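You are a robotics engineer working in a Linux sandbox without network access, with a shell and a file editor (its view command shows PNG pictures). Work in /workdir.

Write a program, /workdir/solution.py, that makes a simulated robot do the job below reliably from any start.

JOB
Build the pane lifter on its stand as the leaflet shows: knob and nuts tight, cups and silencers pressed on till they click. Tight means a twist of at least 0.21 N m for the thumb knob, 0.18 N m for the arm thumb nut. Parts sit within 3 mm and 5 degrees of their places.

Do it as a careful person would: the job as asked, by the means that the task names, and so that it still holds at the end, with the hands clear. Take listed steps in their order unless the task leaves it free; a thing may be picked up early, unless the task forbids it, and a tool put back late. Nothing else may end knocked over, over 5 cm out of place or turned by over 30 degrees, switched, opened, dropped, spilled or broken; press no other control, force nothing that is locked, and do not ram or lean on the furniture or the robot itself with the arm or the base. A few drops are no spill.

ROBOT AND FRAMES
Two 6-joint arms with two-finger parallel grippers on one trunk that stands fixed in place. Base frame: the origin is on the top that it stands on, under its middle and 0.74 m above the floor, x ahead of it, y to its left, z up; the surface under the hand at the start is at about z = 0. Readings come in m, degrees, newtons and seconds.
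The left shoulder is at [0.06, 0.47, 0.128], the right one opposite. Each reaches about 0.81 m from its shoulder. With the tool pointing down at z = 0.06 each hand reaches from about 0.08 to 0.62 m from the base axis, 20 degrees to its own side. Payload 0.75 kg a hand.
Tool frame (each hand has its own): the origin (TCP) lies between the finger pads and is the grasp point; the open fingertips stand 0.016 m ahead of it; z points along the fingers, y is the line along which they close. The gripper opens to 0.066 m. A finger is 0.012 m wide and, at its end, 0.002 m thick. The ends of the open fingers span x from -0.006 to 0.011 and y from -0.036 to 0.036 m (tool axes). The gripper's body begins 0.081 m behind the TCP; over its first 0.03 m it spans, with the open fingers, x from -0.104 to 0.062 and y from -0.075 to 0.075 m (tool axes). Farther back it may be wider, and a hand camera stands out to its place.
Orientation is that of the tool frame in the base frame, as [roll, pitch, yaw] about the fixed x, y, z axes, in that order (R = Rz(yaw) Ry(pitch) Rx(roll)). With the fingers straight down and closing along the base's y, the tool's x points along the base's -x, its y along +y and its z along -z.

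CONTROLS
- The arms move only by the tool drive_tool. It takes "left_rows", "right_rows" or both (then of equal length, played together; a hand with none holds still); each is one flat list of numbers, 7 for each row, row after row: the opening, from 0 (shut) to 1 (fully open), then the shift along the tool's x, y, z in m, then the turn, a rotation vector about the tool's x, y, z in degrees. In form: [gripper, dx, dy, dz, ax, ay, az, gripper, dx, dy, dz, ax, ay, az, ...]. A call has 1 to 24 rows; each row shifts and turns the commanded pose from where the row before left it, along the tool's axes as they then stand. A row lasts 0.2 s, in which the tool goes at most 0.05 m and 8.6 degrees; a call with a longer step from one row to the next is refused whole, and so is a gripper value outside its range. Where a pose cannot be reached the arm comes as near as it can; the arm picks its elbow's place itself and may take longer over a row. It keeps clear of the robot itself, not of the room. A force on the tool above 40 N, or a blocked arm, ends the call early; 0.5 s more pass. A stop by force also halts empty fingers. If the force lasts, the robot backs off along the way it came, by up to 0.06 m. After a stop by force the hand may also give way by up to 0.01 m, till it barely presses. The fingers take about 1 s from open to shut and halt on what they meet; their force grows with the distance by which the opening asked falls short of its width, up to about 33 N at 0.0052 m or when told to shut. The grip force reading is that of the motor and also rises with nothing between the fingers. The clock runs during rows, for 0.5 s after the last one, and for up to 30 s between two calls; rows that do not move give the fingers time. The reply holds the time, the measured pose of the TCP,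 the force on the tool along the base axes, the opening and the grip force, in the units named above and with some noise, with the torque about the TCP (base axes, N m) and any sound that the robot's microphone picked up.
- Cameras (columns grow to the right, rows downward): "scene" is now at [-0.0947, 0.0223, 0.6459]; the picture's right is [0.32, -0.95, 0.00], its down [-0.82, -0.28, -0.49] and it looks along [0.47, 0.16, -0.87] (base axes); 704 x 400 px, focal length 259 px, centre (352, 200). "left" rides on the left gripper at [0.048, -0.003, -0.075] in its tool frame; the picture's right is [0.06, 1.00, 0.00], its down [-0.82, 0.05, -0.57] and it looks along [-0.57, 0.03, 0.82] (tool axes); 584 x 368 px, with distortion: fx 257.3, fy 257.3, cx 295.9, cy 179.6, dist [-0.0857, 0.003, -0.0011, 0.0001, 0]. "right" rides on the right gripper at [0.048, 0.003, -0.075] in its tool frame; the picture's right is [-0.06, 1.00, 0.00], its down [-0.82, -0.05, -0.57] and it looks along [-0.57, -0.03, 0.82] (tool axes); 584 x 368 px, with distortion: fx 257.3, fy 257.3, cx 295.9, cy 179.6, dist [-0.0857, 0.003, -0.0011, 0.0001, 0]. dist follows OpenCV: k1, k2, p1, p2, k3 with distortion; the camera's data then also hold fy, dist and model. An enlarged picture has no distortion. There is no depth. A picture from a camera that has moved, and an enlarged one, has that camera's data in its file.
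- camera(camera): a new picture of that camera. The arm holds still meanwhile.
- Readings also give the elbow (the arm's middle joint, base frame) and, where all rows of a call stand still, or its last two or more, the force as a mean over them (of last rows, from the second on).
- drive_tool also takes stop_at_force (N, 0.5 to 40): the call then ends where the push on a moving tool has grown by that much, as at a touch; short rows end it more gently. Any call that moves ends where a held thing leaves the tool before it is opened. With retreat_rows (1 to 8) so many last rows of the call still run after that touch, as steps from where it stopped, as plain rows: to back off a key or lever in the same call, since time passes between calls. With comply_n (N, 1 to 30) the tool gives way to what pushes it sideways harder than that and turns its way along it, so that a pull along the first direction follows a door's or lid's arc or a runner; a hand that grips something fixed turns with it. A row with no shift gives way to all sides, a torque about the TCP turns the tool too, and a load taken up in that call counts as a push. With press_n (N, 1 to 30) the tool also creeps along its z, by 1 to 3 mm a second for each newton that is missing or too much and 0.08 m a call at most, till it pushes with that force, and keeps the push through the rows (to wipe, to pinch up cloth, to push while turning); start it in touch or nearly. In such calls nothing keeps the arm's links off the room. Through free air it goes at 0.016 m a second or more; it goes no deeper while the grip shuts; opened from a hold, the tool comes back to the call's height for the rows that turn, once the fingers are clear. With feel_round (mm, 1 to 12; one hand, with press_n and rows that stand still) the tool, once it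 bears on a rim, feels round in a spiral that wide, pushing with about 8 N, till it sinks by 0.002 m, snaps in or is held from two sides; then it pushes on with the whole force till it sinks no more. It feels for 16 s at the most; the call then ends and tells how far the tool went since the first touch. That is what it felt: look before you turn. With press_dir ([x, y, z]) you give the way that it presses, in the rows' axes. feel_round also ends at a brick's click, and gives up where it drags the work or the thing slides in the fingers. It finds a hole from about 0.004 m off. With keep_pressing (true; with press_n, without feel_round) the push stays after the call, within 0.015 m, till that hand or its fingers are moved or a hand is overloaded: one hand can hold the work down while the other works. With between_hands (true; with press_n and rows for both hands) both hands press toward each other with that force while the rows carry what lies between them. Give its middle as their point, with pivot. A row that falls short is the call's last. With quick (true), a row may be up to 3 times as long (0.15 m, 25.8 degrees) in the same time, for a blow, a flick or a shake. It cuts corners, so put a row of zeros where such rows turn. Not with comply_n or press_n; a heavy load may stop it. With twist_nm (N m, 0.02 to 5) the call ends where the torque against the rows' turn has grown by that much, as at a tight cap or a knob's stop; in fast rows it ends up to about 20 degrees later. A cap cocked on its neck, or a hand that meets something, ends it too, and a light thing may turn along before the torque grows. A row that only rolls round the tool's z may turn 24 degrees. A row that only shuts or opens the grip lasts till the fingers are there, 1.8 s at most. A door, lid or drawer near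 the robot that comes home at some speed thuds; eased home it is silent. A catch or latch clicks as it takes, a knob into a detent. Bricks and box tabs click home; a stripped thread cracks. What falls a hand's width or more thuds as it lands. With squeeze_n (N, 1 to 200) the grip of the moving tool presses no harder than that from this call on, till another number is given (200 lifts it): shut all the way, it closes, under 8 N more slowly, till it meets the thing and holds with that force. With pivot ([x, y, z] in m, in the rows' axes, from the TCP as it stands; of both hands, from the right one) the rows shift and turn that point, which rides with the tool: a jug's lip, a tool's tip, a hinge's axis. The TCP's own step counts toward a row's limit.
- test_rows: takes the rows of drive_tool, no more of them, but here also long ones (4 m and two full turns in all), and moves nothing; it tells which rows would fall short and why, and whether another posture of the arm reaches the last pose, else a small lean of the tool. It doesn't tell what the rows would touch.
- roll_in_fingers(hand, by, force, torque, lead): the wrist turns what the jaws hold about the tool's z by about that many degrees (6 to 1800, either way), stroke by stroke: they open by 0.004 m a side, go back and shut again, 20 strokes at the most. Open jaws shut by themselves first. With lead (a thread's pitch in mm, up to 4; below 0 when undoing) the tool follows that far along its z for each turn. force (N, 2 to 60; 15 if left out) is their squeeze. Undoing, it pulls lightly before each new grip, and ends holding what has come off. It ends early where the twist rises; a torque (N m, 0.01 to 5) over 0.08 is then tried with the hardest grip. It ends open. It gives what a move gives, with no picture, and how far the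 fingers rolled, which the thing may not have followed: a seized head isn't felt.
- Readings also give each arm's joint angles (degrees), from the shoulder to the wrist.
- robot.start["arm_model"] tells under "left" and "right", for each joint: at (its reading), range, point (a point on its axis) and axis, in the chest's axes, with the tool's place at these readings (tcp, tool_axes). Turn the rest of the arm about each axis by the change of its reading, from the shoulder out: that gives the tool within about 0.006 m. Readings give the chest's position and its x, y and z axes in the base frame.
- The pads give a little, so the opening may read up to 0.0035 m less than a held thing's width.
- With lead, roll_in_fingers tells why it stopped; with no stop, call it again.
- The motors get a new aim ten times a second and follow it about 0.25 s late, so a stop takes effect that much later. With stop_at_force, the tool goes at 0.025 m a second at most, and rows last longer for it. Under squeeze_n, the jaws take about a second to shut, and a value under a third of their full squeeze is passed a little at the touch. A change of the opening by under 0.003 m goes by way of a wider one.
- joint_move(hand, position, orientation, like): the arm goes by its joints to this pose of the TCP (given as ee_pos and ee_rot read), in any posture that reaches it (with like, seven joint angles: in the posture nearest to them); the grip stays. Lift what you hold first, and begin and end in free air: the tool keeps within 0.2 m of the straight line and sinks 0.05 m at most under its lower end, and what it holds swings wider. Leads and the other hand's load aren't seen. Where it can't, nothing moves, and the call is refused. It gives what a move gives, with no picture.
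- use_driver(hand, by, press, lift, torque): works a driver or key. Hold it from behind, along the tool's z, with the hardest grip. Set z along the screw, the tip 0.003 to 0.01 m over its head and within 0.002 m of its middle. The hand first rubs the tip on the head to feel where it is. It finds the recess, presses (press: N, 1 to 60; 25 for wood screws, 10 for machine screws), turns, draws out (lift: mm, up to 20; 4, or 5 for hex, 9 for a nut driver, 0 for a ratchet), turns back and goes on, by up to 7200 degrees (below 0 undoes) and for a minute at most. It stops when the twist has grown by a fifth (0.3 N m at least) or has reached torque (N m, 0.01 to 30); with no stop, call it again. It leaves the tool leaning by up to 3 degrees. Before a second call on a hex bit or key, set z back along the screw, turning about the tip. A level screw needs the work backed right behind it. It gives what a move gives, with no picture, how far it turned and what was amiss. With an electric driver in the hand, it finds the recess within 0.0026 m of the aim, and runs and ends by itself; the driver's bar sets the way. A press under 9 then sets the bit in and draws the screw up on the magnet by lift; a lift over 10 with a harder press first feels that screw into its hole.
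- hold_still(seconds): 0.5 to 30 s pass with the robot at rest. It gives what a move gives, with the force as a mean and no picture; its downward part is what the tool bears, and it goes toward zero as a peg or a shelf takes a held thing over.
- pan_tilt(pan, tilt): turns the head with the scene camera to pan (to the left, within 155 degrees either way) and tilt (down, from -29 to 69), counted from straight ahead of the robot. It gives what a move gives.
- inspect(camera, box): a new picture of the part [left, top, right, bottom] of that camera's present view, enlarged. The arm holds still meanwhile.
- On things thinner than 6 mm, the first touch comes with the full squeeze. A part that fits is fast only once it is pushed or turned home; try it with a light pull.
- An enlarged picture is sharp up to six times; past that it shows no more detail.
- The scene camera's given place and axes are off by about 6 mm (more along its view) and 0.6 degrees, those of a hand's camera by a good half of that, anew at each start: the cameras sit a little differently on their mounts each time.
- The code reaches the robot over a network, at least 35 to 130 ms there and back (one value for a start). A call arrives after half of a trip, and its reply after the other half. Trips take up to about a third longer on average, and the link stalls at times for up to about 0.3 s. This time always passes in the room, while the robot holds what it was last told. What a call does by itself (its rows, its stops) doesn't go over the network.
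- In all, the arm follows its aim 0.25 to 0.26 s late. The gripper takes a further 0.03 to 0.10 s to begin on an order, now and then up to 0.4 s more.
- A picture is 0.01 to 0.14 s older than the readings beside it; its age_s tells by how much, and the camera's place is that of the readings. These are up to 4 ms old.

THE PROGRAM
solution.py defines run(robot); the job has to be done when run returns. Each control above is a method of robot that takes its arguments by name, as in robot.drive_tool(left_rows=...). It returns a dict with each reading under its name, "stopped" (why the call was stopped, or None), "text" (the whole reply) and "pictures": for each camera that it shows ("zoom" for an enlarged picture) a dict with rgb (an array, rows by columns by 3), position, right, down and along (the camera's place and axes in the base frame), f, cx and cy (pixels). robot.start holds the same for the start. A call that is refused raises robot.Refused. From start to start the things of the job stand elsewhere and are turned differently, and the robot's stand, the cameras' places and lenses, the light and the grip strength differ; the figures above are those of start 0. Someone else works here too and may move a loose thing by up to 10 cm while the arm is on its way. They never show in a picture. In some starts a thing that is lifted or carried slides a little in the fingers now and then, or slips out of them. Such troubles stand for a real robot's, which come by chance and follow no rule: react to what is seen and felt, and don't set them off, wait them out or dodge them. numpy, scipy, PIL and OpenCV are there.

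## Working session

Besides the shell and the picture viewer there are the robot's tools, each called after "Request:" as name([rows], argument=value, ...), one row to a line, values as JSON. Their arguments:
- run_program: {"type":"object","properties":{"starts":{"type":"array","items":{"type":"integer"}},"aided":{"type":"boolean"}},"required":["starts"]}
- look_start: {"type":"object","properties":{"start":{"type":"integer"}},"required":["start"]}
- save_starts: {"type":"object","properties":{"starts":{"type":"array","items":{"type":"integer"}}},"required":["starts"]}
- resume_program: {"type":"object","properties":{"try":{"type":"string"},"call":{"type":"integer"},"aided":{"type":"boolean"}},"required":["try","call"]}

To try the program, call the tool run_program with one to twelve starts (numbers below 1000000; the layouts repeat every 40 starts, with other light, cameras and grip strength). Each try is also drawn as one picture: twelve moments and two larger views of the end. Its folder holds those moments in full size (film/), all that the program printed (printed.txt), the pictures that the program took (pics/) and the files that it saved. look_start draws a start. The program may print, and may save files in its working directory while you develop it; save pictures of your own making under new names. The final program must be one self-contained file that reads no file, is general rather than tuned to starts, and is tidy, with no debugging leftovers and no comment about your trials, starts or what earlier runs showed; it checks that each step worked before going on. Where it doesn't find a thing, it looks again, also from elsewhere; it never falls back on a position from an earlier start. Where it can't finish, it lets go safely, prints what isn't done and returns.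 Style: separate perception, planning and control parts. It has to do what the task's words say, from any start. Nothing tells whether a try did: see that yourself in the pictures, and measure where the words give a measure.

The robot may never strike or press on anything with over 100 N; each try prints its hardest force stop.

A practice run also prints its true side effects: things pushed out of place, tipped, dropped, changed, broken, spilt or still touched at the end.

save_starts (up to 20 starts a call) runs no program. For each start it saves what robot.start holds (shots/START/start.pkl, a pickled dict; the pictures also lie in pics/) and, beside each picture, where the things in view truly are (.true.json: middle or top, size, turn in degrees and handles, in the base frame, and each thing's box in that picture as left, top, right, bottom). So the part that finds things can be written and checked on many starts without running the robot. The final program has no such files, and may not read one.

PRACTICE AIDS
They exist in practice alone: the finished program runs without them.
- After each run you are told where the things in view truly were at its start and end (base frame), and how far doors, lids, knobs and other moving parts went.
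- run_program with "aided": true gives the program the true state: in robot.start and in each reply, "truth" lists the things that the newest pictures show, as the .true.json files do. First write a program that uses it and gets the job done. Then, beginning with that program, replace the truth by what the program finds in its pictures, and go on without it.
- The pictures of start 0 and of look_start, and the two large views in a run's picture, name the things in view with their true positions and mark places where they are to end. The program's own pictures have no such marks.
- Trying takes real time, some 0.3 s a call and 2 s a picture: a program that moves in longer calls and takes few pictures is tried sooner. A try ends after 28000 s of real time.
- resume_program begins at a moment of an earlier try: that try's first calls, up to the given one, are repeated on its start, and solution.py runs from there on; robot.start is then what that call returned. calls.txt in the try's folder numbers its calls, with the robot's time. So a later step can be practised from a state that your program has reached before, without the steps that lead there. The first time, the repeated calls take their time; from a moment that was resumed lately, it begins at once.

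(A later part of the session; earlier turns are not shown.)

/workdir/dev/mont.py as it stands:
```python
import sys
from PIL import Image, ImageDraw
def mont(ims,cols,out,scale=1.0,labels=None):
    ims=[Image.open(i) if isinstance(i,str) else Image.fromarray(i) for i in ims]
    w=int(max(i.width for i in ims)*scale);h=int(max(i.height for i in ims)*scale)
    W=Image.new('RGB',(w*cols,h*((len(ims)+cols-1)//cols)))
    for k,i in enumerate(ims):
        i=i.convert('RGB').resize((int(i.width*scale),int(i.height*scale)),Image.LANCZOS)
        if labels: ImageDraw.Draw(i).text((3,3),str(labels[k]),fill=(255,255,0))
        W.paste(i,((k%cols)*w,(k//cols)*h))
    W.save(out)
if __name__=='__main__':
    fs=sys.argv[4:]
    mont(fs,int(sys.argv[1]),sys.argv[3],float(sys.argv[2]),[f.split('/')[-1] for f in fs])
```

```bash
cd /workdir/dev; cat ../parts/c_vision.py
```

```text
# ======================================================================================
# Perception: one picture
# ======================================================================================

def camera_pose(picture):
    axes = np.c_[picture["right"], picture["down"], picture["along"]]
    return frame(picture["position"], Rotation.from_matrix(axes).as_matrix())


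class View:
    """A picture freed of distortion, with its colours judged against the green of the table."""

    def __init__(self, picture):
        self.given_pose = camera_pose(picture)
        self.focal = picture["f"]
        self.centre = np.array([picture["cx"], picture["cy"]]) - 0.5
        self.size = np.array(picture["rgb"].shape[1::-1])
        self.rgb = self.undistorted(picture)
        smooth = cv2.GaussianBlur(self.rgb.astype(np.float32), (0, 0), 0.8)
        logs = np.log(smooth + 6)
        cast = (logs[..., 0] + logs[..., 2]) / 2 - logs[..., 1]
        warmth = (logs[..., 0] - logs[..., 2]) / 2
        shade = logs.mean(2)
        green = (cast < -0.13) & (cast > -0.4) & (np.abs(warmth) < 0.22) & (shade > 4.1)
        if green.sum() < 200:
            green = cast <= np.quantile(cast, 0.05)
        level = np.median(shade[green])
        cast, warmth, self.shade = cast - np.median(cast[green]), warmth - np.median(warmth[green]), shade - level
        plain = np.abs(warmth) < 0.28
        self.colours = {"red": (warmth >= 0.28) & (cast > 0.3), "yellow": (warmth >= 0.28) & (cast < 0.15),
                        "blue": warmth <= -0.28, "neutral": plain & ((cast > 0.115) | (self.shade < -0.95))}
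        self.table = (np.abs(warmth) < 0.11) & ~self.colours["neutral"]
        tones = np.sqrt(smooth * (160 / math.exp(level)) + 6)
        self.tones = (2 * tones - tones.mean(2, keepdims=True)).astype(np.float32)

    def undistorted(self, picture):
        if "dist" not in picture:
            return picture["rgb"]
        ideal = np.array([[self.focal, 0, self.centre[0]], [0, self.focal, self.centre[1]], [0, 0, 1]])
        lens = ideal.copy()
        lens[1, 1] = picture.get("fy", self.focal)
        maps = cv2.initUndistortRectifyMap(lens, np.array(picture["dist"], float), None, ideal,
                                           tuple(self.size.tolist()), cv2.CV_32FC1)
        return cv2.remap(picture["rgb"], *maps, cv2.INTER_CUBIC, borderMode=cv2.BORDER_REPLICATE)

    def project(self, points):
        return points[..., :2] / np.maximum(points[..., 2:], 4 * MM) * self.focal + self.centre

    def contains(self, points, border=3):
        pixels = self.project(points)
        return (points[:, 2] > 20 * MM) & np.all((pixels > border) & (pixels < self.size - 1 - border), axis=1)

    def on_level(self, camera, pixels, height):
        """Where the sight lines through the pixels meet a level plane."""
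        rays = np.c_[(np.atleast_2d(pixels) - self.centre) / self.focal, np.ones(np.size(pixels) // 2)] @ camera[:3, :3].T
        return camera[:3, 3] + rays * (height - camera[2, 3]) / np.minimum(rays[:, 2:], -0.05)

    def motion(self, pose, points):
        """How the pixels of a shape's points move with a small step of its pose."""
        seen = apply(pose, points)
        slopes = np.zeros((len(points), 2, 3))
        slopes[:, 0, 0] = slopes[:, 1, 1] = 1
        slopes[:, :, 2] = -seen[:, :2] / seen[:, 2:]
        slopes = slopes * (self.focal / seen[:, 2, None, None]) @ pose[:3, :3]
        return np.concatenate([slopes, np.cross(points[:, None], slopes)], axis=2)

    def paint(self, mask, solids, pose, corner=(0, 0)):
        """Fills the outline of the solids in a mask whose top left pixel is the given corner of the picture."""
        for solid in solids:
            points = apply(pose, solid.corners)
            if points[:, 2].max() > 20 * MM:
                pixels = np.clip(self.project(points) - corner, -2e4, 2e4)
                cv2.fillConvexPoly(mask, cv2.convexHull(np.round(pixels * 8).astype(np.int32)), 1, shift=3)
        return mask

    def nearest_edges(self, pixels, normals, reach):
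        """The distance along each normal to the likeliest edge within reach, and how clear that edge is."""
        steps = np.arange(-math.ceil(reach) - 1, math.ceil(reach) + 1.1, 0.5)
        across = pixels[:, None] + steps[:, None] * normals[:, None]
        profile = 0
        for side in (-1.2, 0, 1.2):
            grid = (across + side * normals[:, None, ::-1] * (-1, 1)).astype(np.float32)
            profile = profile + cv2.remap(self.tones, grid, None, cv2.INTER_CUBIC, borderMode=cv2.BORDER_REPLICATE) / 3
        slope, steps = np.linalg.norm(profile[:, 2:] - profile[:, :-2], axis=2), steps[1:-1]
        peaks = np.zeros(slope.shape, bool)
        peaks[:, 1:-1] = (slope[:, 1:-1] >= slope[:, 2:]) & (slope[:, 1:-1] > slope[:, :-2])
        merit = peaks * slope / (slope + 0.8) * np.exp(-(steps / reach) ** 2)
        best = np.clip(merit.argmax(1), 1, len(steps) - 2)
        before, top, after = (slope[np.arange(len(pixels)), best + k] for k in (-1, 0, 1))
        offsets = steps[best] + 0.25 * np.clip((before - after) / np.minimum(before - 2 * top + after, -1e-6), -1, 1)
        return offsets, peaks.any(1) * np.clip((top - 0.15) / 0.6, 0, 1)

    def edge_maps(self, low, high, blur):
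        """For eight directions, how near each pixel of a window is to an edge that faces that way."""
        window = self.tones[low[1]:high[1], low[0]:high[0]]
        dx, dy = (cv2.Sobel(window, cv2.CV_32F, *order) / 8 for order in ((1, 0), (0, 1)))
        xx, xy, yy = (dx * dx).sum(2), (dx * dy).sum(2), (dy * dy).sum(2)
        maps = []
        for angle in np.arange(8) * math.pi / 8:
            cos, sin = math.cos(angle), math.sin(angle)
            energy = np.maximum(cos * cos * xx + 2 * cos * sin * xy + sin * sin * yy, 0)
            strength = (energy / (energy + 0.15) * (energy / (xx + yy + 1e-9)) ** 4).astype(np.float32)
            maps.append(cv2.GaussianBlur(cv2.dilate(strength, np.ones((blur, blur), np.uint8)), (0, 0), blur / 3))
        return np.array(maps)


@dataclass
class Match:
    pose: np.ndarray          # of the shape, in the camera's frame
    information: np.ndarray   # how sharply the edges fix a step of that pose
    pull: tuple = (0,) * 6    # and how they still pull on it
    quality: float = 1.0      # the share of the expected edge points that were found

    def bearing(self):
        """The match without what size and foreshortening tell, which a distant camera misjudges for all things alike."""
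        eye = np.r_[inverse(self.pose)[:3, 3], 0, 0, 0]
        keep = np.linalg.inv(np.eye(6) + self.information @ (np.outer(eye, eye) / 10 + scatter(0, np.array([10, 10, 0]))))
        return Match(self.pose, keep @ self.information, keep @ self.pull, self.quality)


class Matcher:
    """Lays a shape on a picture by its edges. Poses are in the camera's frame; screens are (shape, pose, margin)."""

    ENOUGH = 10                      # the fewest edge points for a fit
    ROUNDING = 0.55 * MM             # how far a rounded edge may show from where the shape has it

    def __init__(self, view, shape, screens=()):
        self.view, self.shape, self.screens = view, shape, screens
        self.balls = np.array([(*apply(pose, screen.ball[:3]), screen.ball[3]) for screen, pose, _ in screens]).reshape(-1, 4)

    def visible(self, pose, points):
        seen = apply(pose, points)
        shown = self.view.contains(seen)
        for (shape, place, margin), near in zip(self.screens, grazes(seen, self.balls).any(1)):
            if near and shown.any():
                back = inverse(place)
                shown[shown] = ~shape.hides(back[:3, 3], apply(back, seen[shown]), margin)
        return shown

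    def samples(self, pose, spacing=3.5):
        """Edge points of the shape that should show, their pixels and the edges' normals in the picture."""
        points, tangents = self.shape.edges(inverse(pose)[:3, 3], spacing / self.view.focal)
        shown = self.visible(pose, points)
        points, tangents = points[shown], tangents[shown]
        pixels = self.view.project(apply(pose, points))
        along = unit(self.view.project(apply(pose, points + 0.1 * MM * tangents)) - pixels)
        return points, pixels, along[:, ::-1] * (1, -1)

    def search(self, pose, covariance):
        """Tries a grid of poses along the three ways in which the outline may have moved most."""
        points, pixels, normals = self.samples(pose)
        if len(points) < self.ENOUGH:
            return None
        every = len(points) // 160 + 1
        points, pixels, normals = points[::every], pixels[::every], normals[::every]
        root = np.linalg.cholesky(covariance)
        motion = self.view.motion(pose, points).reshape(-1, 6) @ root
        _, spreads, ways = np.linalg.svd(motion, full_matrices=False)
        spreads, ways = spreads[:3] / math.sqrt(len(points)), ways[:3]
        if spreads[0] < 1.2:
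            return pose
        step = max(1.5, np.prod(np.maximum(spreads, 1.5)) ** (1 / 3) / 4, spreads[0] / 16)
        axes = [np.arange(-int(3 * spread / step), int(3 * spread / step) + 1) * step / spread for spread in spreads]
        grid = np.stack(np.meshgrid(*axes), -1).reshape(-1, 3)
        grid = grid[(grid ** 2).sum(1) < 10]
        moved = np.round(pixels.ravel() + grid @ ways @ motion.T).astype(np.int32).reshape(len(grid), -1, 2)
        moved = np.clip(moved, 0, self.view.size - 1)
        low, high = np.maximum(moved.min((0, 1)) - 4, 0), moved.max((0, 1)) + 5
        maps = self.view.edge_maps(low, high, round(step))
        facing = np.round(np.arctan2(normals[:, 1], normals[:, 0]) * 8 / math.pi).astype(int) % 8
        scores = maps[facing, moved[..., 1] - low[1], moved[..., 0] - low[0]].mean(1) - 0.006 * (grid ** 2).sum(1)
        return pose @ nudge(root @ (grid[scores.argmax()] @ ways))

    def fit(self, expected, covariance):
        """The best pose near the expected one, or None where too little of the shape shows."""
        pose = self.search(expected, covariance)
        if pose is None:
            return None
        prior = np.linalg.inv(covariance)
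        moved = math.inf
        for reach in (3, 2, 2) if pose is expected else (5, 3, 2, 2):
            if moved > 1.5:
                points, first, normals = self.samples(pose)
                if len(points) < self.ENOUGH:
                    return None
                slack = max(self.ROUNDING * self.view.focal / np.median(apply(pose, points)[:, 2]), 1)
            reach *= slack
            pixels = self.view.project(apply(pose, points))
            offsets, clarity = self.view.nearest_edges(pixels, normals, reach)
            targets = pixels + normals * offsets[:, None]
            slopes = np.einsum("ni,nij->nj", normals, self.view.motion(pose, points))
            for _ in range(3):
                errors = ((targets - pixels) * normals).sum(1)
                weights = 3 / (1 + len(points) / 80) / slack ** 2 * clarity / (1 + (3 * errors / reach) ** 2) ** 2
                information = slopes.T @ (slopes * weights[:, None])
                pull = slopes.T @ (weights * errors)
                step = np.linalg.solve(information + prior, pull + prior @ difference(pose, expected))
                pose = pose @ nudge(step)
                pixels = self.view.project(apply(pose, points))
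            moved = np.abs(pixels - first).max()
        quality = np.mean((np.abs(errors) < slack) & (clarity > 0.25))
        return Match(pose, information, pull - information @ step, quality)

    def share(self, mask, pose, points):
        """The share of the points that fall on a mask, or None where most of them are hidden."""
        shown = self.visible(pose, points)
        if shown.mean() < 0.3:
            return None
        columns, rows = np.round(self.view.project(apply(pose, points[shown]))).astype(int).T
        return mask[rows, columns].mean()


@dataclass
class Sighting:
    kind: Kind
    rest: str
    pose: np.ndarray          # in the base frame
    score: float
    match: Match = None

    def shows(self, body):
        """Whether it is a known body, lying much as that was thought to."""
        gaps = self.kind.shape.gaps(apply(inverse(self.pose) @ body.pose(), body.kind.skin))
        return (self.kind, self.rest) == (body.kind, body.rest) and gaps.max() < 7 * MM

    def covers(self, body):
        """Whether it takes the room of a known body."""
        return any(kind.shape.gaps(apply(inverse(pose), points)).min() < -1 * MM for kind, pose, points in (
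            (self.kind, self.pose, apply(body.pose(), body.kind.core)),
            (body.kind, body.pose(), apply(self.pose, self.kind.core))))


def ranked(sightings):
    return sorted(sightings, key=lambda sighting: -sighting.score)


class Finder:
    """Finds things that lie on the table: patches of colour are compared with each kind's outline, then its edges."""

    SURE, LIKELY = 1.33, 1.05

    def __init__(self, view, camera, screens, complete):
        self.view, self.camera, self.screens = view, camera, screens
        self.complete = complete          # the kinds of which no part is missing: a further one is less likely
        self.to_camera = inverse(camera)
        self.taken = np.zeros(view.size[::-1], np.uint8)
        for shape, pose, _ in screens:
            view.paint(self.taken, shape.solids, pose)

    def masks(self):
        """The masks of each colour. Dark things are also taken alone, and parted where they only touch."""
        free = cv2.dilate(self.taken, np.ones((3, 3), np.uint8)) == 0
        neutral, dark = self.view.colours["neutral"], self.view.shade < -0.6
        pixel = self.camera[2, 3] / self.view.focal / max(-self.camera[2, 2], 0.5)
        masks = [(colour, mask, 0) for colour, mask in self.view.colours.items()]
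        masks += [("neutral", neutral & ~dark, 0), ("neutral", neutral & dark, 0), ("neutral", neutral & dark, 20 * MM),
                  ("yellow", self.view.colours["yellow"], 12 * MM)]
        for colour, mask, neck in masks:
            disc = cv2.getStructuringElement(cv2.MORPH_ELLIPSE, (int(np.clip(neck / pixel / 2, 1, 20)) * 2 + 1,) * 2)
            yield colour, cv2.morphologyEx((mask & free).astype(np.uint8), cv2.MORPH_OPEN, disc)

    def patches(self):
        """Connected patches of one colour with table around them, as (colour, corner, mask)."""
        for colour, mask in self.masks():
            _, labels, boxes, _ = cv2.connectedComponentsWithStats(mask)
            for label, (left, top, width, height, area) in enumerate(boxes[1:], 1):
                low, high = np.array([left, top]), np.array([left + width, top + height])
                if area < 40 or low.min() < 1 or np.any(high >= self.view.size):
                    continue
                border = max(width, height) // 2 + 4
                low, high = np.maximum(low - border, 0), high + border
                window = np.s_[low[1]:high[1], low[0]:high[0]]
                patch = (labels[window] == label).astype(np.uint8)
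                cv2.drawContours(patch, cv2.findContours(patch, cv2.RETR_EXTERNAL, cv2.CHAIN_APPROX_SIMPLE)[0], -1, 1, -1)
                around = cv2.dilate(patch, np.ones((9, 9), np.uint8)) > patch
                if self.view.table[window][around].mean() > 0.3 and self.taken[window][patch > 0].mean() < 0.5:
                    yield colour, low, patch

    def overlap(self, kind, pose, corner, patch):
        """How well the kind's outline covers the patch. Its bare metal may mirror the table, so that does not count."""
        pose = self.to_camera @ pose
        painted = self.view.paint(np.zeros_like(patch), kind.shape.solids[:kind.painted], pose, corner)
        bare = self.view.paint(np.zeros_like(patch), kind.shape.solids[kind.painted:], pose, corner) & patch
        return ((painted | bare) & patch).sum() / (painted | patch).sum()

    def outlines(self, kind, rest, corner, patch):
        """The kind laid on the patch in all turns, resting that way; those that cover it best come first."""
        pixels = np.argwhere(patch)[:, ::-1] + corner
        middle = apply(kind.rests[rest], kind.middle)
        spots = self.view.on_level(self.camera, pixels[::len(pixels) // 200 + 1], middle[2])
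        size = math.sqrt(len(pixels)) / self.view.focal * np.linalg.norm(spots.mean(0) - self.camera[:3, 3])
        if not 0.4 < size / kind.radius < 2.6:
            return []
        way = np.linalg.eigh(np.cov(spots[:, :2].T))[1][:, 1]
        upright = abs(kind.rests[rest][2, 2]) > 0.99
        turns = np.arange(1 if upright and kind.is_round else 6 if upright else 12) * math.pi / 6
        turns = turns + math.atan2(way[1], way[0])
        if kind is STAND:
            turns = wrap(turns, math.pi)      # its label faces the robot
        poses = [flat(*spots.mean(0)[:2], 0, yaw) @ kind.rests[rest] for yaw in turns]
        return ranked(Sighting(kind, rest, pose, self.overlap(kind, pose, corner, patch)) for pose in poses)

    def confirm(self, sighting, corner, patch):
        """Fits the sighting's edges and scores it by outline, edges and brightness."""
        kind = sighting.kind
        pixel = np.linalg.norm(sighting.pose[:3, 3] - self.camera[:3, 3]) / self.view.focal / MM
        slack = pixel + 0.06 * kind.radius / MM
        covariance = table_scatter(kind.rests[sighting.rest], (slack, slack, 0.3), (0.5, 0.5, 6))
        sighting.match = Matcher(self.view, kind.shape, self.screens).fit(self.to_camera @ sighting.pose, covariance)
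        if sighting.match is None:
            sighting.score = 0
            return sighting
        sighting.pose = self.camera @ sighting.match.pose
        sighting.score = (sighting.match.quality + 0.6 * self.overlap(kind, sighting.pose, corner, patch)
                          + 0.12 * (sighting.rest == "upright") - 0.15 * (kind in self.complete))
        return sighting

    def name(self, kinds, corner, patch):
        """The best sighting for a patch. Other rests, then other turns, are tried only while nothing fits it well."""
        shade = np.median(self.view.shade[tuple((np.argwhere(patch) + corner[::-1]).T)])
        kinds = [kind for kind in kinds if kind.shade[0] - 0.15 < shade < kind.shade[1] + 0.15]

        def rounds():
            yield ranked(guess for kind in kinds for guess in self.outlines(kind, "upright", corner, patch)[:1])
            tipped = [self.outlines(kind, rest, corner, patch) for kind in kinds for rest in list(kind.rests)[1:]]
            yield ranked(guess for turns in tipped for guess in turns[:2])[:9]
            yield ranked(guess for turns in tipped for guess in turns
                         if guess.kind.is_round and guess.kind not in self.complete and guess.match is None)[:24]

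        best = Sighting(None, None, None, 0.0)
        for guesses in rounds():
            best = ranked([best] + [self.confirm(guess, corner, patch) for guess in guesses if guess.score > 0.45])[0]
            if best.score > self.SURE:
                break
        return best

    def find(self, kinds, wanted):
        """Sightings of the given kinds whose places pass the test `wanted`."""
        found, unsure = [], []

        def claim(sighting):
            outline = self.view.paint(np.zeros_like(self.taken), sighting.kind.shape.solids, sighting.match.pose)
            if self.taken[outline > 0].mean() < 0.4:
                self.taken |= outline
                found.append(sighting)

        for colour, corner, patch in self.patches():
            if wanted(self.view.on_level(self.camera, np.argwhere(patch).mean(0)[::-1] + corner, 10 * MM)[0]):
                sighting = self.name([kind for kind in kinds if kind.colour == colour], corner, patch)
                if sighting.score > self.SURE:
                    claim(sighting)
                elif sighting.score > self.LIKELY:
                    unsure.append(sighting)
        for sighting in ranked(unsure):
            claim(sighting)
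        return found

    def find_leaflet(self):
        """Tries places for the leaflet's foot, which has paper above it and table before and beside it."""
        along = np.linspace(-0.195, 0.195, 12)
        on_paper = [(0.006, y, 0.012) for y in along] + [(0.015, y, 0.03) for y in (-0.2, 0.2)] * 2
        on_table = [(-0.012, y, 0) for y in along] + [(x, y, 0) for x in (0.005, 0.015, 0.025) for y in (-0.23, 0.23)]
        paper = self.view.colours["neutral"] & (self.view.shade > -0.2)
        places = np.mgrid[0.2:0.8:0.01, -0.45:0.45:0.01, 0:1].reshape(3, -1).T
        best = Sighting(LEAFLET, "upright", np.eye(4), 0.0)
        for yaw in np.arange(-24, 25, 3) * DEGREE:
            votes = []
            for marks, mask in ((on_paper, paper), (on_table, self.view.table)):
                pixels = self.view.project(apply(self.to_camera, places[:, None] + apply(flat(0, 0, 0, yaw), marks)))
                pixels = np.clip(np.round(pixels).astype(int), 0, self.view.size - 1)
                votes.append(mask[pixels[..., 1], pixels[..., 0]].mean(1))
            scores = votes[0] * votes[1]
            if scores.max() > best.score:
                best.pose, best.score = flat(*places[scores.argmax()], yaw), scores.max()
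        if best.score > 0.6:
            covariance = scatter(np.array([8, 8, 0.5]), np.array([0.5, 3, 2]))
            best.match = Matcher(self.view, LEAFLET.shape, self.screens).fit(self.to_camera @ best.pose, covariance)
        if best.match is None:
            return None
        best.pose = self.camera @ best.match.pose
        return best


def table_scatter(rest, shift, spin):
    """The covariance, in its own axes, of a thing that rests that way and may shift and turn in the table's axes."""
    back = adjoint(inverse(rest))
    return back @ scatter(np.array(shift), np.array(spin)) @ back.T
```

```bash
cd /workdir/dev; OMP_NUM_THREADS=1 python3 fnd.py 040_start139 324 315 340 221 239; sed -n '/^KNOB\|^def knob/,/^$/p' ../parts/b_models.py; grep -n "KNOB\|NUT" ../parts/b_models.py
```

```text
321 361_left.png px/mm 1.8 [] ['nut/upr o0.75 q0.40 s0.78', 'nut/upr o0.75 q0.38 s0.78', 'cer/lyi o0.63 q0.53 s0.76', 'nut/lyi o0.80 q0.42 s0.75']
324 365_left.png px/mm 1.8 [('thumb knob', 'inverted', np.float64(1.28))] ['nob/inv o0.92 q0.74 s1.28', 'nob/inv o0.91 q0.72 s1.25', 'nob/upr o0.88 q0.55 s1.19', 'nob/upr o0.85 q0.48 s1.11']
327 368_left.png px/mm 1.4 [('thumb knob', 'upright', np.float64(1.36))] ['nob/upr o0.87 q0.72 s1.36', 'nut/upr o0.73 q0.44 s0.81', 'cup/upr o0.53 q0.25 s0.55']
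329 370_left.png px/mm 1.8 [] ['nut/upr o0.79 q0.59 s0.98', 'nut/upr o0.76 q0.52 s0.93', 'nut/lyi o0.78 q0.52 s0.78', 'nut/lyi o0.75 q0.51 s0.76']
333 374_left.png px/mm 2.5 [('silencer', 'upright', np.float64(1.17))] ['cer/upr o0.49 q0.91 s1.17', 'cer/upr o0.45 q0.93 s1.16', 'nut/upr o0.80 q0.52 s0.94', 'nut/upr o0.74 q0.50 s0.91']
336 378_left.png px/mm 1.4 [('thumb nut', 'upright', np.float64(1.07))] ['nut/upr o0.77 q0.65 s1.07', 'nut/upr o0.77 q0.48 s0.88', 'nut/inv o0.74 q0.54 s0.81', 'nut/inv o0.73 q0.54 s0.81']
339 381_scene.png px/mm 0.3 [('thumb knob', 'edge', np.float64(1.23))] ['nob/edg o0.67 q0.85 s1.23', 'nob/edg o0.54 q0.88 s1.20', 'nob/lyi o0.58 q0.89 s1.20', 'nob/edg o0.53 q0.88 s1.19']
340 382_zoom.png px/mm 1.0 [('thumb knob', 'upright', np.float64(1.35))] ['nob/upr o0.80 q0.76 s1.35', 'nut/upr o0.82 q0.35 s0.76', 'cup/upr o0.59 q0.31 s0.64']
KNOB = Kind("thumb knob", thumb_shape(15.9, 18.7, 9.6, 7.4, 4.3), "neutral", 1, BLACK, count=1, is_round=True)
NUT = Kind("thumb nut", thumb_shape(12.85, 16, 8.3, 6.9, 3.4), "neutral", 1, METAL, count=2, is_round=True)
SILENCER = Kind("silencer", silencer_shape(), "neutral", 1, WHITE, count=2, is_round=True)
SLEEVE = Kind("sleeve", sleeve_shape(), "yellow", 1, count=4, is_round=True)
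CUP = Kind("suction cup", cup_shape(), "neutral", 4, BLACK, count=4, is_round=True)

KNOB.may_rest(lying=52, edge=90, inverted=180).held("upright", 12, 3, 30.5, pad=1.5)
NUT.may_rest(lying=60, edge=90, inverted=180).held("upright", 11, 3, 24.5, pad=1.5)
SILENCER.may_rest(lying=90, inverted=180).held("upright", 17, 3, 15.5)
SLEEVE.may_rest(lying=90).held("upright", 12, 3, 17)
CUP.may_rest(lying=71, inverted=180).held("upright", 30, 20, 34.5).held("inverted", 26, 2, 19.5, spill=("lying", 110))
KINDS = (STAND, HOLDER, BEAM, EJECTOR, CROSS_ARM, KNOB, NUT, SILENCER, SLEEVE, CUP)

157:KNOB = Kind("thumb knob", thumb_shape(15.9, 18.7, 9.6, 7.4, 4.3), "neutral", 1, BLACK, count=1, is_round=True)
158:NUT = Kind("thumb nut", thumb_shape(12.85, 16, 8.3, 6.9, 3.4), "neutral", 1, METAL, count=2, is_round=True)
166:KNOB.may_rest(lying=52, edge=90, inverted=180).held("upright", 12, 3, 30.5, pad=1.5)
167:NUT.may_rest(lying=60, edge=90, inverted=180).held("upright", 11, 3, 24.5, pad=1.5)
171:KINDS = (STAND, HOLDER, BEAM, EJECTOR, CROSS_ARM, KNOB, NUT, SILENCER, SLEEVE, CUP)
```

View /tmp/m.png

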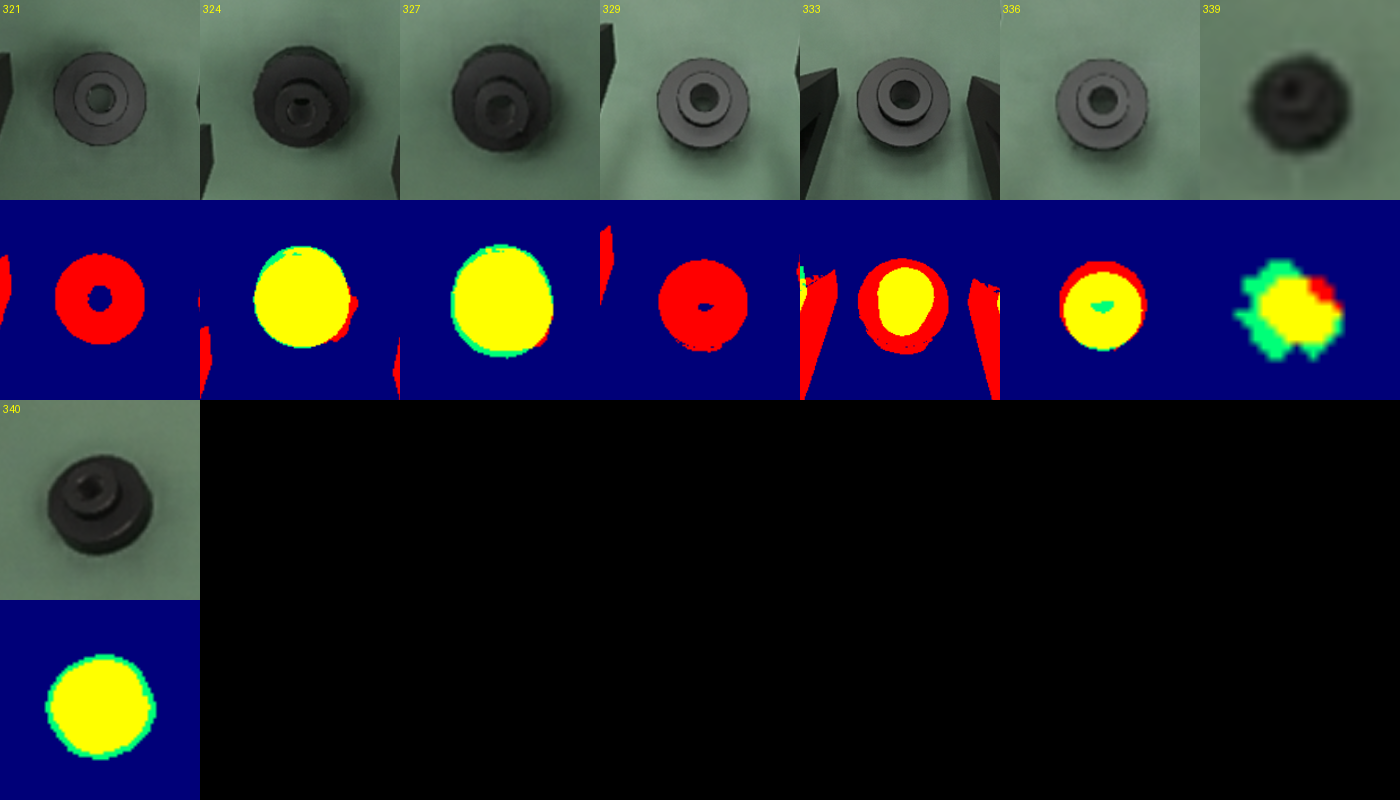

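```bash
cd /workdir/dev; ./ev 040_start128 0 | tr ';' '\n' | tail -14 | paste -sd';'; echo; ./ev 040_start124 0 | tr ';' '\n' | tail -75 | paste -sd';' | cut -c1-4200; sed -n 1,135p ../parts/b_models.py | grep -n "def thumb_shape" -A12; sed -n 150,156p ../parts/b_models.py
```

```text
c726 add nut inverted [339 262];c726 ## the nut is not as it was seen;c729 PICK nut inverted left [339 262 4] lean 45 [0 0 0];c739 PUT edge [ 260 -168] lean 45;c755 PICK nut edge right [ 263 -181 12] lean 45;c763 forget nut loose [ 263 -181 12];c763 add sil upright [ 263 -181];c763 ## the nut is not as it was seen;c812 add nut edge [ 559 -576 ];c812 PICK nut edge right [ 558 -575 12] lean 45;c815 forget nut loose [ 558 -575 12];c816 ## the nut is not as it was seen;c948 ## Stopping: no part was found for the right nut;c950 ## Not done: right nut, left sil, right sil, far left sleeve, near left sleeve, far r

c920 add nut lying [ 288 -329];c920 PICK nut lying right [ 288 -329 13] lean 30;c924 forget nut loose [ 288 -329 13];c925 ## the nut is not as it was seen;c964 add nut lying [ 287 -327];c967 PICK nut lying right [ 287 -327 13] lean 30;c970 forget nut loose [ 287 -327 13];c971 ## the nut is not as it was seen;c988 add nut lying [ 285 -326];c991 PICK nut lying right [ 285 -326 13] lean 30;c993 forget nut loose [ 285 -326 13];c993 ## the nut is not as it was seen;c1024 add nut lying [ 287 -327];c1024 PICK nut lying right [ 287 -327 13] lean 30;c1027 forget nut loose [ 287 -327 13];c1028 ## the nut is not as it was seen;c1064 add nut lying [ 287 -328];c1070 PICK nut lying right [ 287 -328 13] lean 30;c1073 forget nut loose [ 287 -328 13];c1074 ## the nut is not as it was seen;c1176 add nut lying [ 289 -329];c1176 PICK nut lying right [ 289 -329 13] lean 30;c1179 forget nut loose [ 289 -329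 13];c1180 ## the nut is not as it was seen;c1216 add nut lying [ 287 -327];c1222 PICK nut lying right [ 287 -327 13] lean 30;c1225 forget nut loose [ 287 -327 13];c1226 ## the nut is not as it was seen;c1265 add nut lying [ 286 -328];c1268 PICK nut lying right [ 286 -328 13] lean 30;c1271 forget nut loose [ 286 -328 13];c1272 ## the nut is not as it was seen;c1374 add nut lying [ 289 -329];c1374 PICK nut lying right [ 289 -329 13] lean 30;c1377 forget nut loose [ 289 -329 13];c1378 ## the nut is not as it was seen;c1414 add nut lying [ 286 -328 ];c1420 PICK nut lying right [ 287 -327 13] lean 30;c1423 forget nut loose [ 287 -327 13];c1424 ## the nut is not as it was seen;c1526 add nut lying [ 289 -329];c1526 PICK nut lying right [ 289 -329 13] lean 30;c1534 forget nut loose [ 289 -328 14];c1535 ## the nut is not as it was seen;c1544 add nut lying [ 287 -327];c1547 PICK nut lying right [ 288 -327 13] lean 30;c1550 forget nut loose [ 288 -327 13];c1551 ## the nut is not as it was seen;c1560 add nut lying [ 285 -327];c1563 PICK nut lying right [ 285 -328 13] lean 30;c1565 forget nut loose [ 285 -328 13];c1565 ## the nut is not as it was seen;c1574 add nut lying [ 285 -327];c1577 PICK nut lying right [ 285 -328 13] lean 30;c1579 forget nut loose [ 285 -328 13];c1579 ## the nut is not as it was seen;c1588 add nut lying [ 285 -327];c1591 PICK nut lying right [ 285 -327 13] lean 30;c1593 forget nut loose [ 285 -327 13];c1593 ## the nut is not as it was seen;c1602 add nut lying [ 285 -326];c1605 PICK nut lying right [ 285 -326 13] lean 30;c1607 forget nut loose [ 285 -326 13];c1607 ## the nut is not as it was seen;c1616 add nut lying [ 285 -327];c1619 PICK nut lying right [ 285 -328 13] lean 30;c1622 forget nut loose [ 285 -328 13];c1623 ## the nut is not as it was seen;c1632 add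 nut lying [ 285 -325];c1635 PICK nut lying right [ 285 -326 13] lean 30;c1637 forget nut loose [ 285 -326 13];c1637 ## the nut is not as it was seen;c1646 add nut lying [ 285 -327];c1649 ## Stopping: the right nut would not go on;c1649 ## Not done: right nut, left sil, right sil, far left sleeve, near left sleeve, far 
103:def thumb_shape(radius, height, hub, neck, bore):
104-    shape = Shape().cone(0, 0, neck, height, radius).cone(0, 0, 0, neck, hub, rims=(1, 0))
105-    return shape.ring(0, 0, height, bore).ring(0, 0, 0, bore)
106-
107-
108-def silencer_shape():
109-    return Shape().cone(0, 0, 9.2, 30.8, 7.7).cone(0, 0, 0, 9.2, 3.75, rims=(1, 0))
110-
111-
112-def sleeve_shape():
113-    return Shape().cone(0, 0, 0, 23.8, 8.9).ring(0, 0, 23.8, 4.5).ring(0, 0, 0, 4.5)
114-
115-

STAND = Kind("stand", stand_shape(), "neutral", 1, BLACK)
LEAFLET = Kind("leaflet", leaflet_shape(), "neutral", 8, WHITE)
HOLDER = Kind("holder", Shape().box(-45, 45, -15, 15, 0, 12), "neutral", 1, BLACK)
BEAM = Kind("main beam", beam_shape(), "neutral", 1, METAL, count=1, weight=1.5)
EJECTOR = Kind("ejector", ejector_shape(), "blue", 1, count=1, weight=1.0)
CROSS_ARM = Kind("cross arm", cross_arm_shape(), "red", 1, count=2, weight=0.7)
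```

```bash
cd /workdir/dev; ./ev 040_start124 0 930 | tr ';' '\n' | tail -22 | paste -sd';'; ls ../runs/040_start124/st | head -30 | paste -sd' '; OMP_NUM_THREADS=1 python3 fnd.py 040_start124 1649 1520 1552 287 -327 | cut -c1-220; grep -n "^BLACK\|^METAL\|^WHITE\|BLACK, METAL" ../parts/*.py
```

```text
c712 forget nut loose [ 284 -328 13];c712 ## the nut is not as it was seen;c751 add nut lying [ 287 -329];c754 PICK nut lying right [ 287 -329 13] lean 30;c757 forget nut loose [ 287 -329 13];c758 ## the nut is not as it was seen;c775 add nut lying [ 285 -325];c778 PICK nut lying right [ 285 -325 13] lean 30;c780 forget nut loose [ 285 -325 13];c780 ## the nut is not as it was seen;c789 add nut lying [ 284 -325];c792 PICK nut lying right [ 285 -326 13] lean 30;c794 forget nut loose [ 285 -326 13];c794 ## the nut is not as it was seen;c811 add nut lying [ 287 -327];c814 PICK nut lying right [ 287 -327 13] lean 30;c817 forget nut loose [ 287 -327 13];c818 ## the nut is not as it was seen;c920 add nut lying [ 288 -329];c920 PICK nut lying right [ 288 -329 13] lean 30;c924 forget nut loose [ 288 -329 13];c925 ## the nut is not as it was seen
0380.pkl 0401.pkl 0417.pkl 0562.pkl 0609.pkl 0644.pkl 0690.pkl 0712.pkl 0758.pkl 0780.pkl 0794.pkl 0818.pkl 0925.pkl 0971.pkl 0993.pkl 1028.pkl 1074.pkl 1180.pkl 1226.pkl 1272.pkl 1378.pkl 1424.pkl 1535.pkl 1551.pkl 1565.pkl 1579.pkl 1593.pkl 1607.pkl 1623.pkl 1637.pkl
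1524 1581_right.png px/mm 0.7 [] ['nut/lyi o0.54 q0.56 s0.85', 'nut/lyi o0.52 q0.53 s0.85', 'nut/edg o0.55 q0.45 s0.74', 'nut/edg o0.56 q0.32 s0.67']
1526 1583_right.png px/mm 0.9 [('thumb nut', 'lying', np.float64(1.15))] ['nut/lyi o0.71 q0.73 s1.15', 'nut/lyi o0.81 q0.64 s1.11', 'nut/lyi o0.74 q0.59 s1.05', 'nut/edg o0.78 q0.58 s1.04']
1528 1585_right.png px/mm 1.8 [] []
1529 1586_right.png px/mm 1.8 [] []
1533 1590_right.png px/mm 2.5 [] []
1534 1591_right.png px/mm 2.5 [] []
1535 1592_right.png px/mm 2.5 [] []
1538 1595_right.png px/mm 1.4 [] []
1541 1598_scene.png px/mm 0.3 [] []
1543 1600_zoom.png px/mm 1.0 [] []
1544 1601_zoom.png px/mm 1.0 [('thumb nut', 'lying', np.float64(1.07))] ['nut/lyi o0.69 q0.65 s1.07', 'nut/edg o0.58 q0.65 s0.96', 'nut/lyi o0.65 q0.54 s0.95', 'nut/edg o0.56 q0.58 s0.94']
1546 1603_zoom.png px/mm 1.0 [] []
1547 1604_zoom.png px/mm 1.0 [] ['nut/lyi o0.62 q0.59 s0.98', 'nut/edg o0.56 q0.60 s0.96', 'cer/upr o0.54 q0.62 s0.91', 'nut/lyi o0.62 q0.50 s0.89']
1549 1606_right.png px/mm 1.8 [] []
1550 1607_right.png px/mm 1.8 [] []
1551 1608_right.png px/mm 1.8 [] []
../parts/b_models.py:146:BLACK, METAL, WHITE = (-9.0, -0.75), (-0.9, 0.5), (-0.3, 9.0)
```

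View /tmp/m.png

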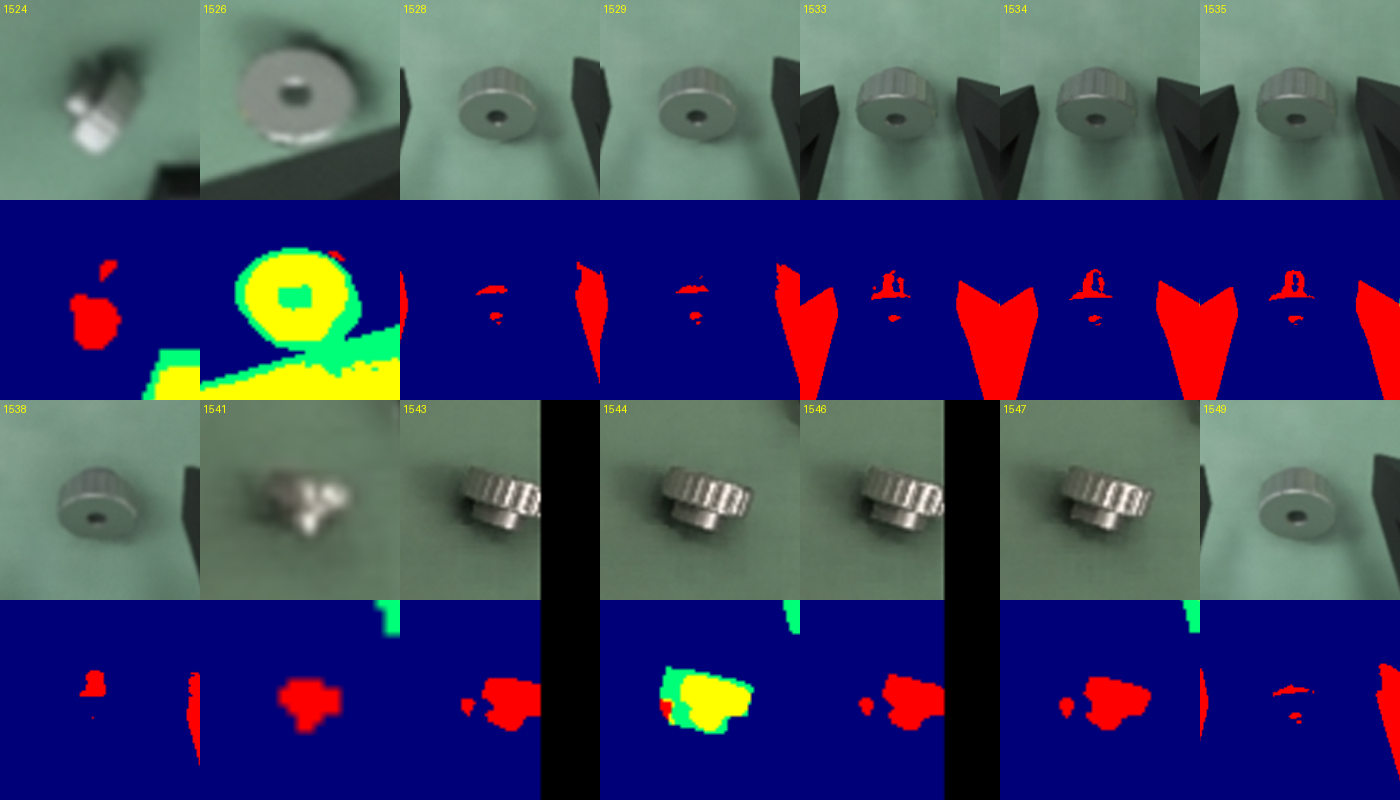

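```bash
cd /workdir/dev; ./lg 040_start124 1526 1552 150 | grep -v "^c15[34][0-9]  look s"; cat ds.py | head -50; ls ../runs/040_start124/ov | tail -3; grep -n "nut" ../runs/040_start124/*.txt | grep -v log.txt | tail -5 | cut -c1-250
```

```text
c1526  look r F0.99 cup0.87 cup0.68 
c1526  add thumb nut lying [ 289.  -329.7]
c1526 PICK thumb nut lying right [ 289.  -329.6   13.4] lean 30  cpu 604
c1528  look r F1.00 cup0.86 
c1529  look r F1.00 cup0.91 nut0.73 
c1533  look r F0.99 
c1534  look r F0.99 hol0.61 
c1534  forget thumb nut loose [ 289.  -328.6   14.7]
c1535  look r F0.99 hol0.55 
c1535 ## Setback: the thumb nut is not as it was seen
c1538  look r F1.00 hol0.57 cup0.73 cup0.82 
c1544  add thumb nut lying [ 287.7 -327.6]
c1547 PICK thumb nut lying right [ 288.1 -327.7   13.4] lean 30  cpu 612
c1549  look r F0.99 cup0.83 
c1550  look r F0.99 cup0.81 
c1550  forget thumb nut loose [ 288.1 -327.7   13.4]
c1551  look r F0.99 cup0.83 
c1551 ## Setback: the thumb nut is not as it was seen
"""collects close-ups of loose and held round parts: /tmp/ds.pkl"""
from st import *
KN = {k.name: k for k in KINDS}
def allviews(run):
    fs = sorted(glob.glob(f'/workdir/runs/{run}/pics/*.png'), key=lambda f: int(os.path.basename(f).split('_')[0]))[3:]
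    ns = [c[0] for c in calls(run) if c[1] in ('camera', 'inspect')]
    return dict(zip(ns, fs))
if __name__ == '__main__':
  out = []
  for run in sys.argv[2:]:
    try: V = allviews(run); C = {c[0]: c[3] for c in calls(run)}
    except Exception as e: continue
    dumps = np.array([int(f[-8:-4]) for f in glob.glob(f'/workdir/runs/{run}/st/*.pkl')]); cache = {}
    if not len(dumps): continue
    pick = None; stage = None
    for line in open(f'/workdir/runs/{run}/log.txt'):
        w = line.split()
        if len(w) < 3 or not w[1][1:].isdigit(): continue
        n = int(w[1][1:])
        m = re.search(r'PICK (.*) (upright|lying|inverted|edge) (left|right) \[(.*?)\] lean (\d+)', line)
        if m: pick = (m[1], m[2], m[3], np.array(m[4].split(), float) * MM, int(m[5])); stage = 'loose'; nheld = 0; continue
        if '##' in line: pick = None
        if pick is None or ' look ' not in line or w[3] == 's' or n not in V: continue
        h = re.search(r'held \[(.*?)\] (\S+) rx(\S+) w(\S+)', line)
        if h:
            nheld += 1
            if nheld > 1: pick = None; continue
        elif nheld: continue
        later = dumps[dumps >= n]; d = later.min() if len(later) else dumps.max()
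        try:
            if d not in cache: cache = {d: load(run, d)}
        except Exception as e: break
        W = cache[d].world; a = W.arms[pick[2]]; v = View(raw(V[n])); j = a.linkage.inverse(v.given_pose @ inverse(a.mount))
        if j is None: continue
        a.sway.local = np.eye(4); a.joints.set(j)
        k = max(x for x in C if x < n and pick[2] + '_gripper_width' in C[x])
        out.append(dict(run=run, n=n, file=V[n], kind=pick[0], rest=pick[1], middle=pick[3], lean=pick[4], camera=a.camera.pose(), tool=a.tool(), width=C[k][pick[2] + '_gripper_width'],
                        held=h and (np.array(h[1].split(), float) * MM, float(h[2]), float(h[3])), line=line))
  pickle.dump(out, open(f'/tmp/ds{sys.argv[1]}.pkl', 'wb')); print(len(out))
1647.jpg
1648.jpg
1649.jpg
../runs/040_start124/printed.txt:1:2355s c1649 Stopping: the right thumb nut would not go on
../runs/040_start124/printed.txt:2:2355s c1649 Not done: right thumb nut, left silencer, right silencer, far left sleeve, near left sleeve, far right sleeve,
```

```bash
cd /workdir/dev; ls ../runs/040_start128/st | paste -sd' '; ./lg 040_start128 739 770 150; OMP_NUM_THREADS=1 python3 fnd.py 040_start128 763 750 780 263 -181 | cut -c1-220
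```

```text
0207.pkl 0216.pkl 0221.pkl 0453.pkl 0507.pkl 0523.pkl 0567.pkl 0726.pkl 0763.pkl 0816.pkl 0948.pkl 0950.pkl
c739 PUT edge  [ 260.  -168.6] lean 45
c742  look l nut*0.76 hol0.81 sil0.95 cup0.76 sil0.62 cup0.92 held [-0.8 -0.  15.2] 135.4 rx0.6 w23.9
c743  look l nut*0.72 hol0.81 sil0.95 cup0.77 sil0.62 cup0.90 held [-0.8 -0.  15.1] 135.5 rx1.0 w23.9
c745  reach 0.4/-0.3
c751  lower 7.0 -> -6.0: 0.6/-0.9 0.5/-0.5 0.4/-0.1 0.3/1.1 0.3/3.0 0.6/2.6  F [0.7, 0.5, 8.4]
c755  look l F0.99 hol0.80 sil0.97 nut0.78 cup0.81 cup0.91 
c755 PICK thumb nut edge right [ 263.1 -181.    12.7] lean 45  cpu 226
c759  look r F1.00 cup0.85 sil0.94 nut0.69 
c763  look r F1.00 sil0.94 cup0.77 nut0.77 
c763  forget thumb nut loose [ 263.4 -181.1   12.7]
c763  add silencer upright [ 263.1 -181.7]
c763 ## Setback: the thumb nut is not as it was seen
c766  look r F0.99 cup0.91 cup1.00 sle0.98 sle1.00 sle1.00 
755 809_left.png px/mm 2.0 [] []
759 813_right.png px/mm 1.8 [] ['nut/edg o0.56 q0.68 s0.99', 'cer/upr o0.56 q0.58 s0.91', 'nut/edg o0.56 q0.51 s0.77', 'nut/edg o0.54 q0.41 s0.74']
763 817_right.png px/mm 2.4 [] ['cer/upr o0.52 q0.66 s0.98', 'nut/edg o0.56 q0.51 s0.84', 'cer/inv o0.55 q0.62 s0.84', 'nut/lyi o0.58 q0.49 s0.82']
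766 820_right.png px/mm 1.3 [] ['nut/edg o0.59 q0.65 s0.98', 'nut/edg o0.57 q0.68 s0.94', 'nut/lyi o0.48 q0.62 s0.90', 'nut/lyi o0.49 q0.60 s0.86']
769 823_scene.png px/mm 0.3 [] []
771 825_zoom.png px/mm 1.0 [('thumb nut', 'edge', np.float64(1.17))] ['nut/edg o0.59 q0.81 s1.17', 'nut/edg o0.58 q0.81 s1.17', 'nut/edg o0.55 q0.73 s1.08', 'nut/edg o0.55 q0.71 s1.06']
772 826_zoom.png px/mm 1.0 [('thumb nut', 'edge', np.float64(1.12))] ['nut/edg o0.56 q0.78 s1.12', 'nut/edg o0.53 q0.73 s1.07', 'nut/lyi o0.58 q0.69 s1.03', 'nut/edg o0.56 q0.66 s1.02']
774 828_zoom.png px/mm 1.0 [('thumb nut', 'edge', np.float64(1.17))] ['nut/edg o0.56 q0.83 s1.17', 'nut/edg o0.56 q0.83 s1.16', 'nut/edg o0.54 q0.70 s1.03', 'nut/edg o0.52 q0.70 s1.02']
775 829_zoom.png px/mm 1.0 [('thumb nut', 'edge', np.float64(1.16))] ['nut/edg o0.55 q0.83 s1.16', 'nut/edg o0.47 q0.78 s1.10', 'nut/edg o0.52 q0.70 s1.01', 'nut/lyi o0.58 q0.66 s1.00']
777 831_scene.png px/mm 0.3 [('thumb nut', 'edge', np.float64(1.3))] ['nut/edg o0.49 q1.00 s1.30', 'nut/edg o0.49 q0.90 s1.23', 'nut/edg o0.51 q0.80 s1.09', 'nut/edg o0.47 q0.80 s1.06']
```

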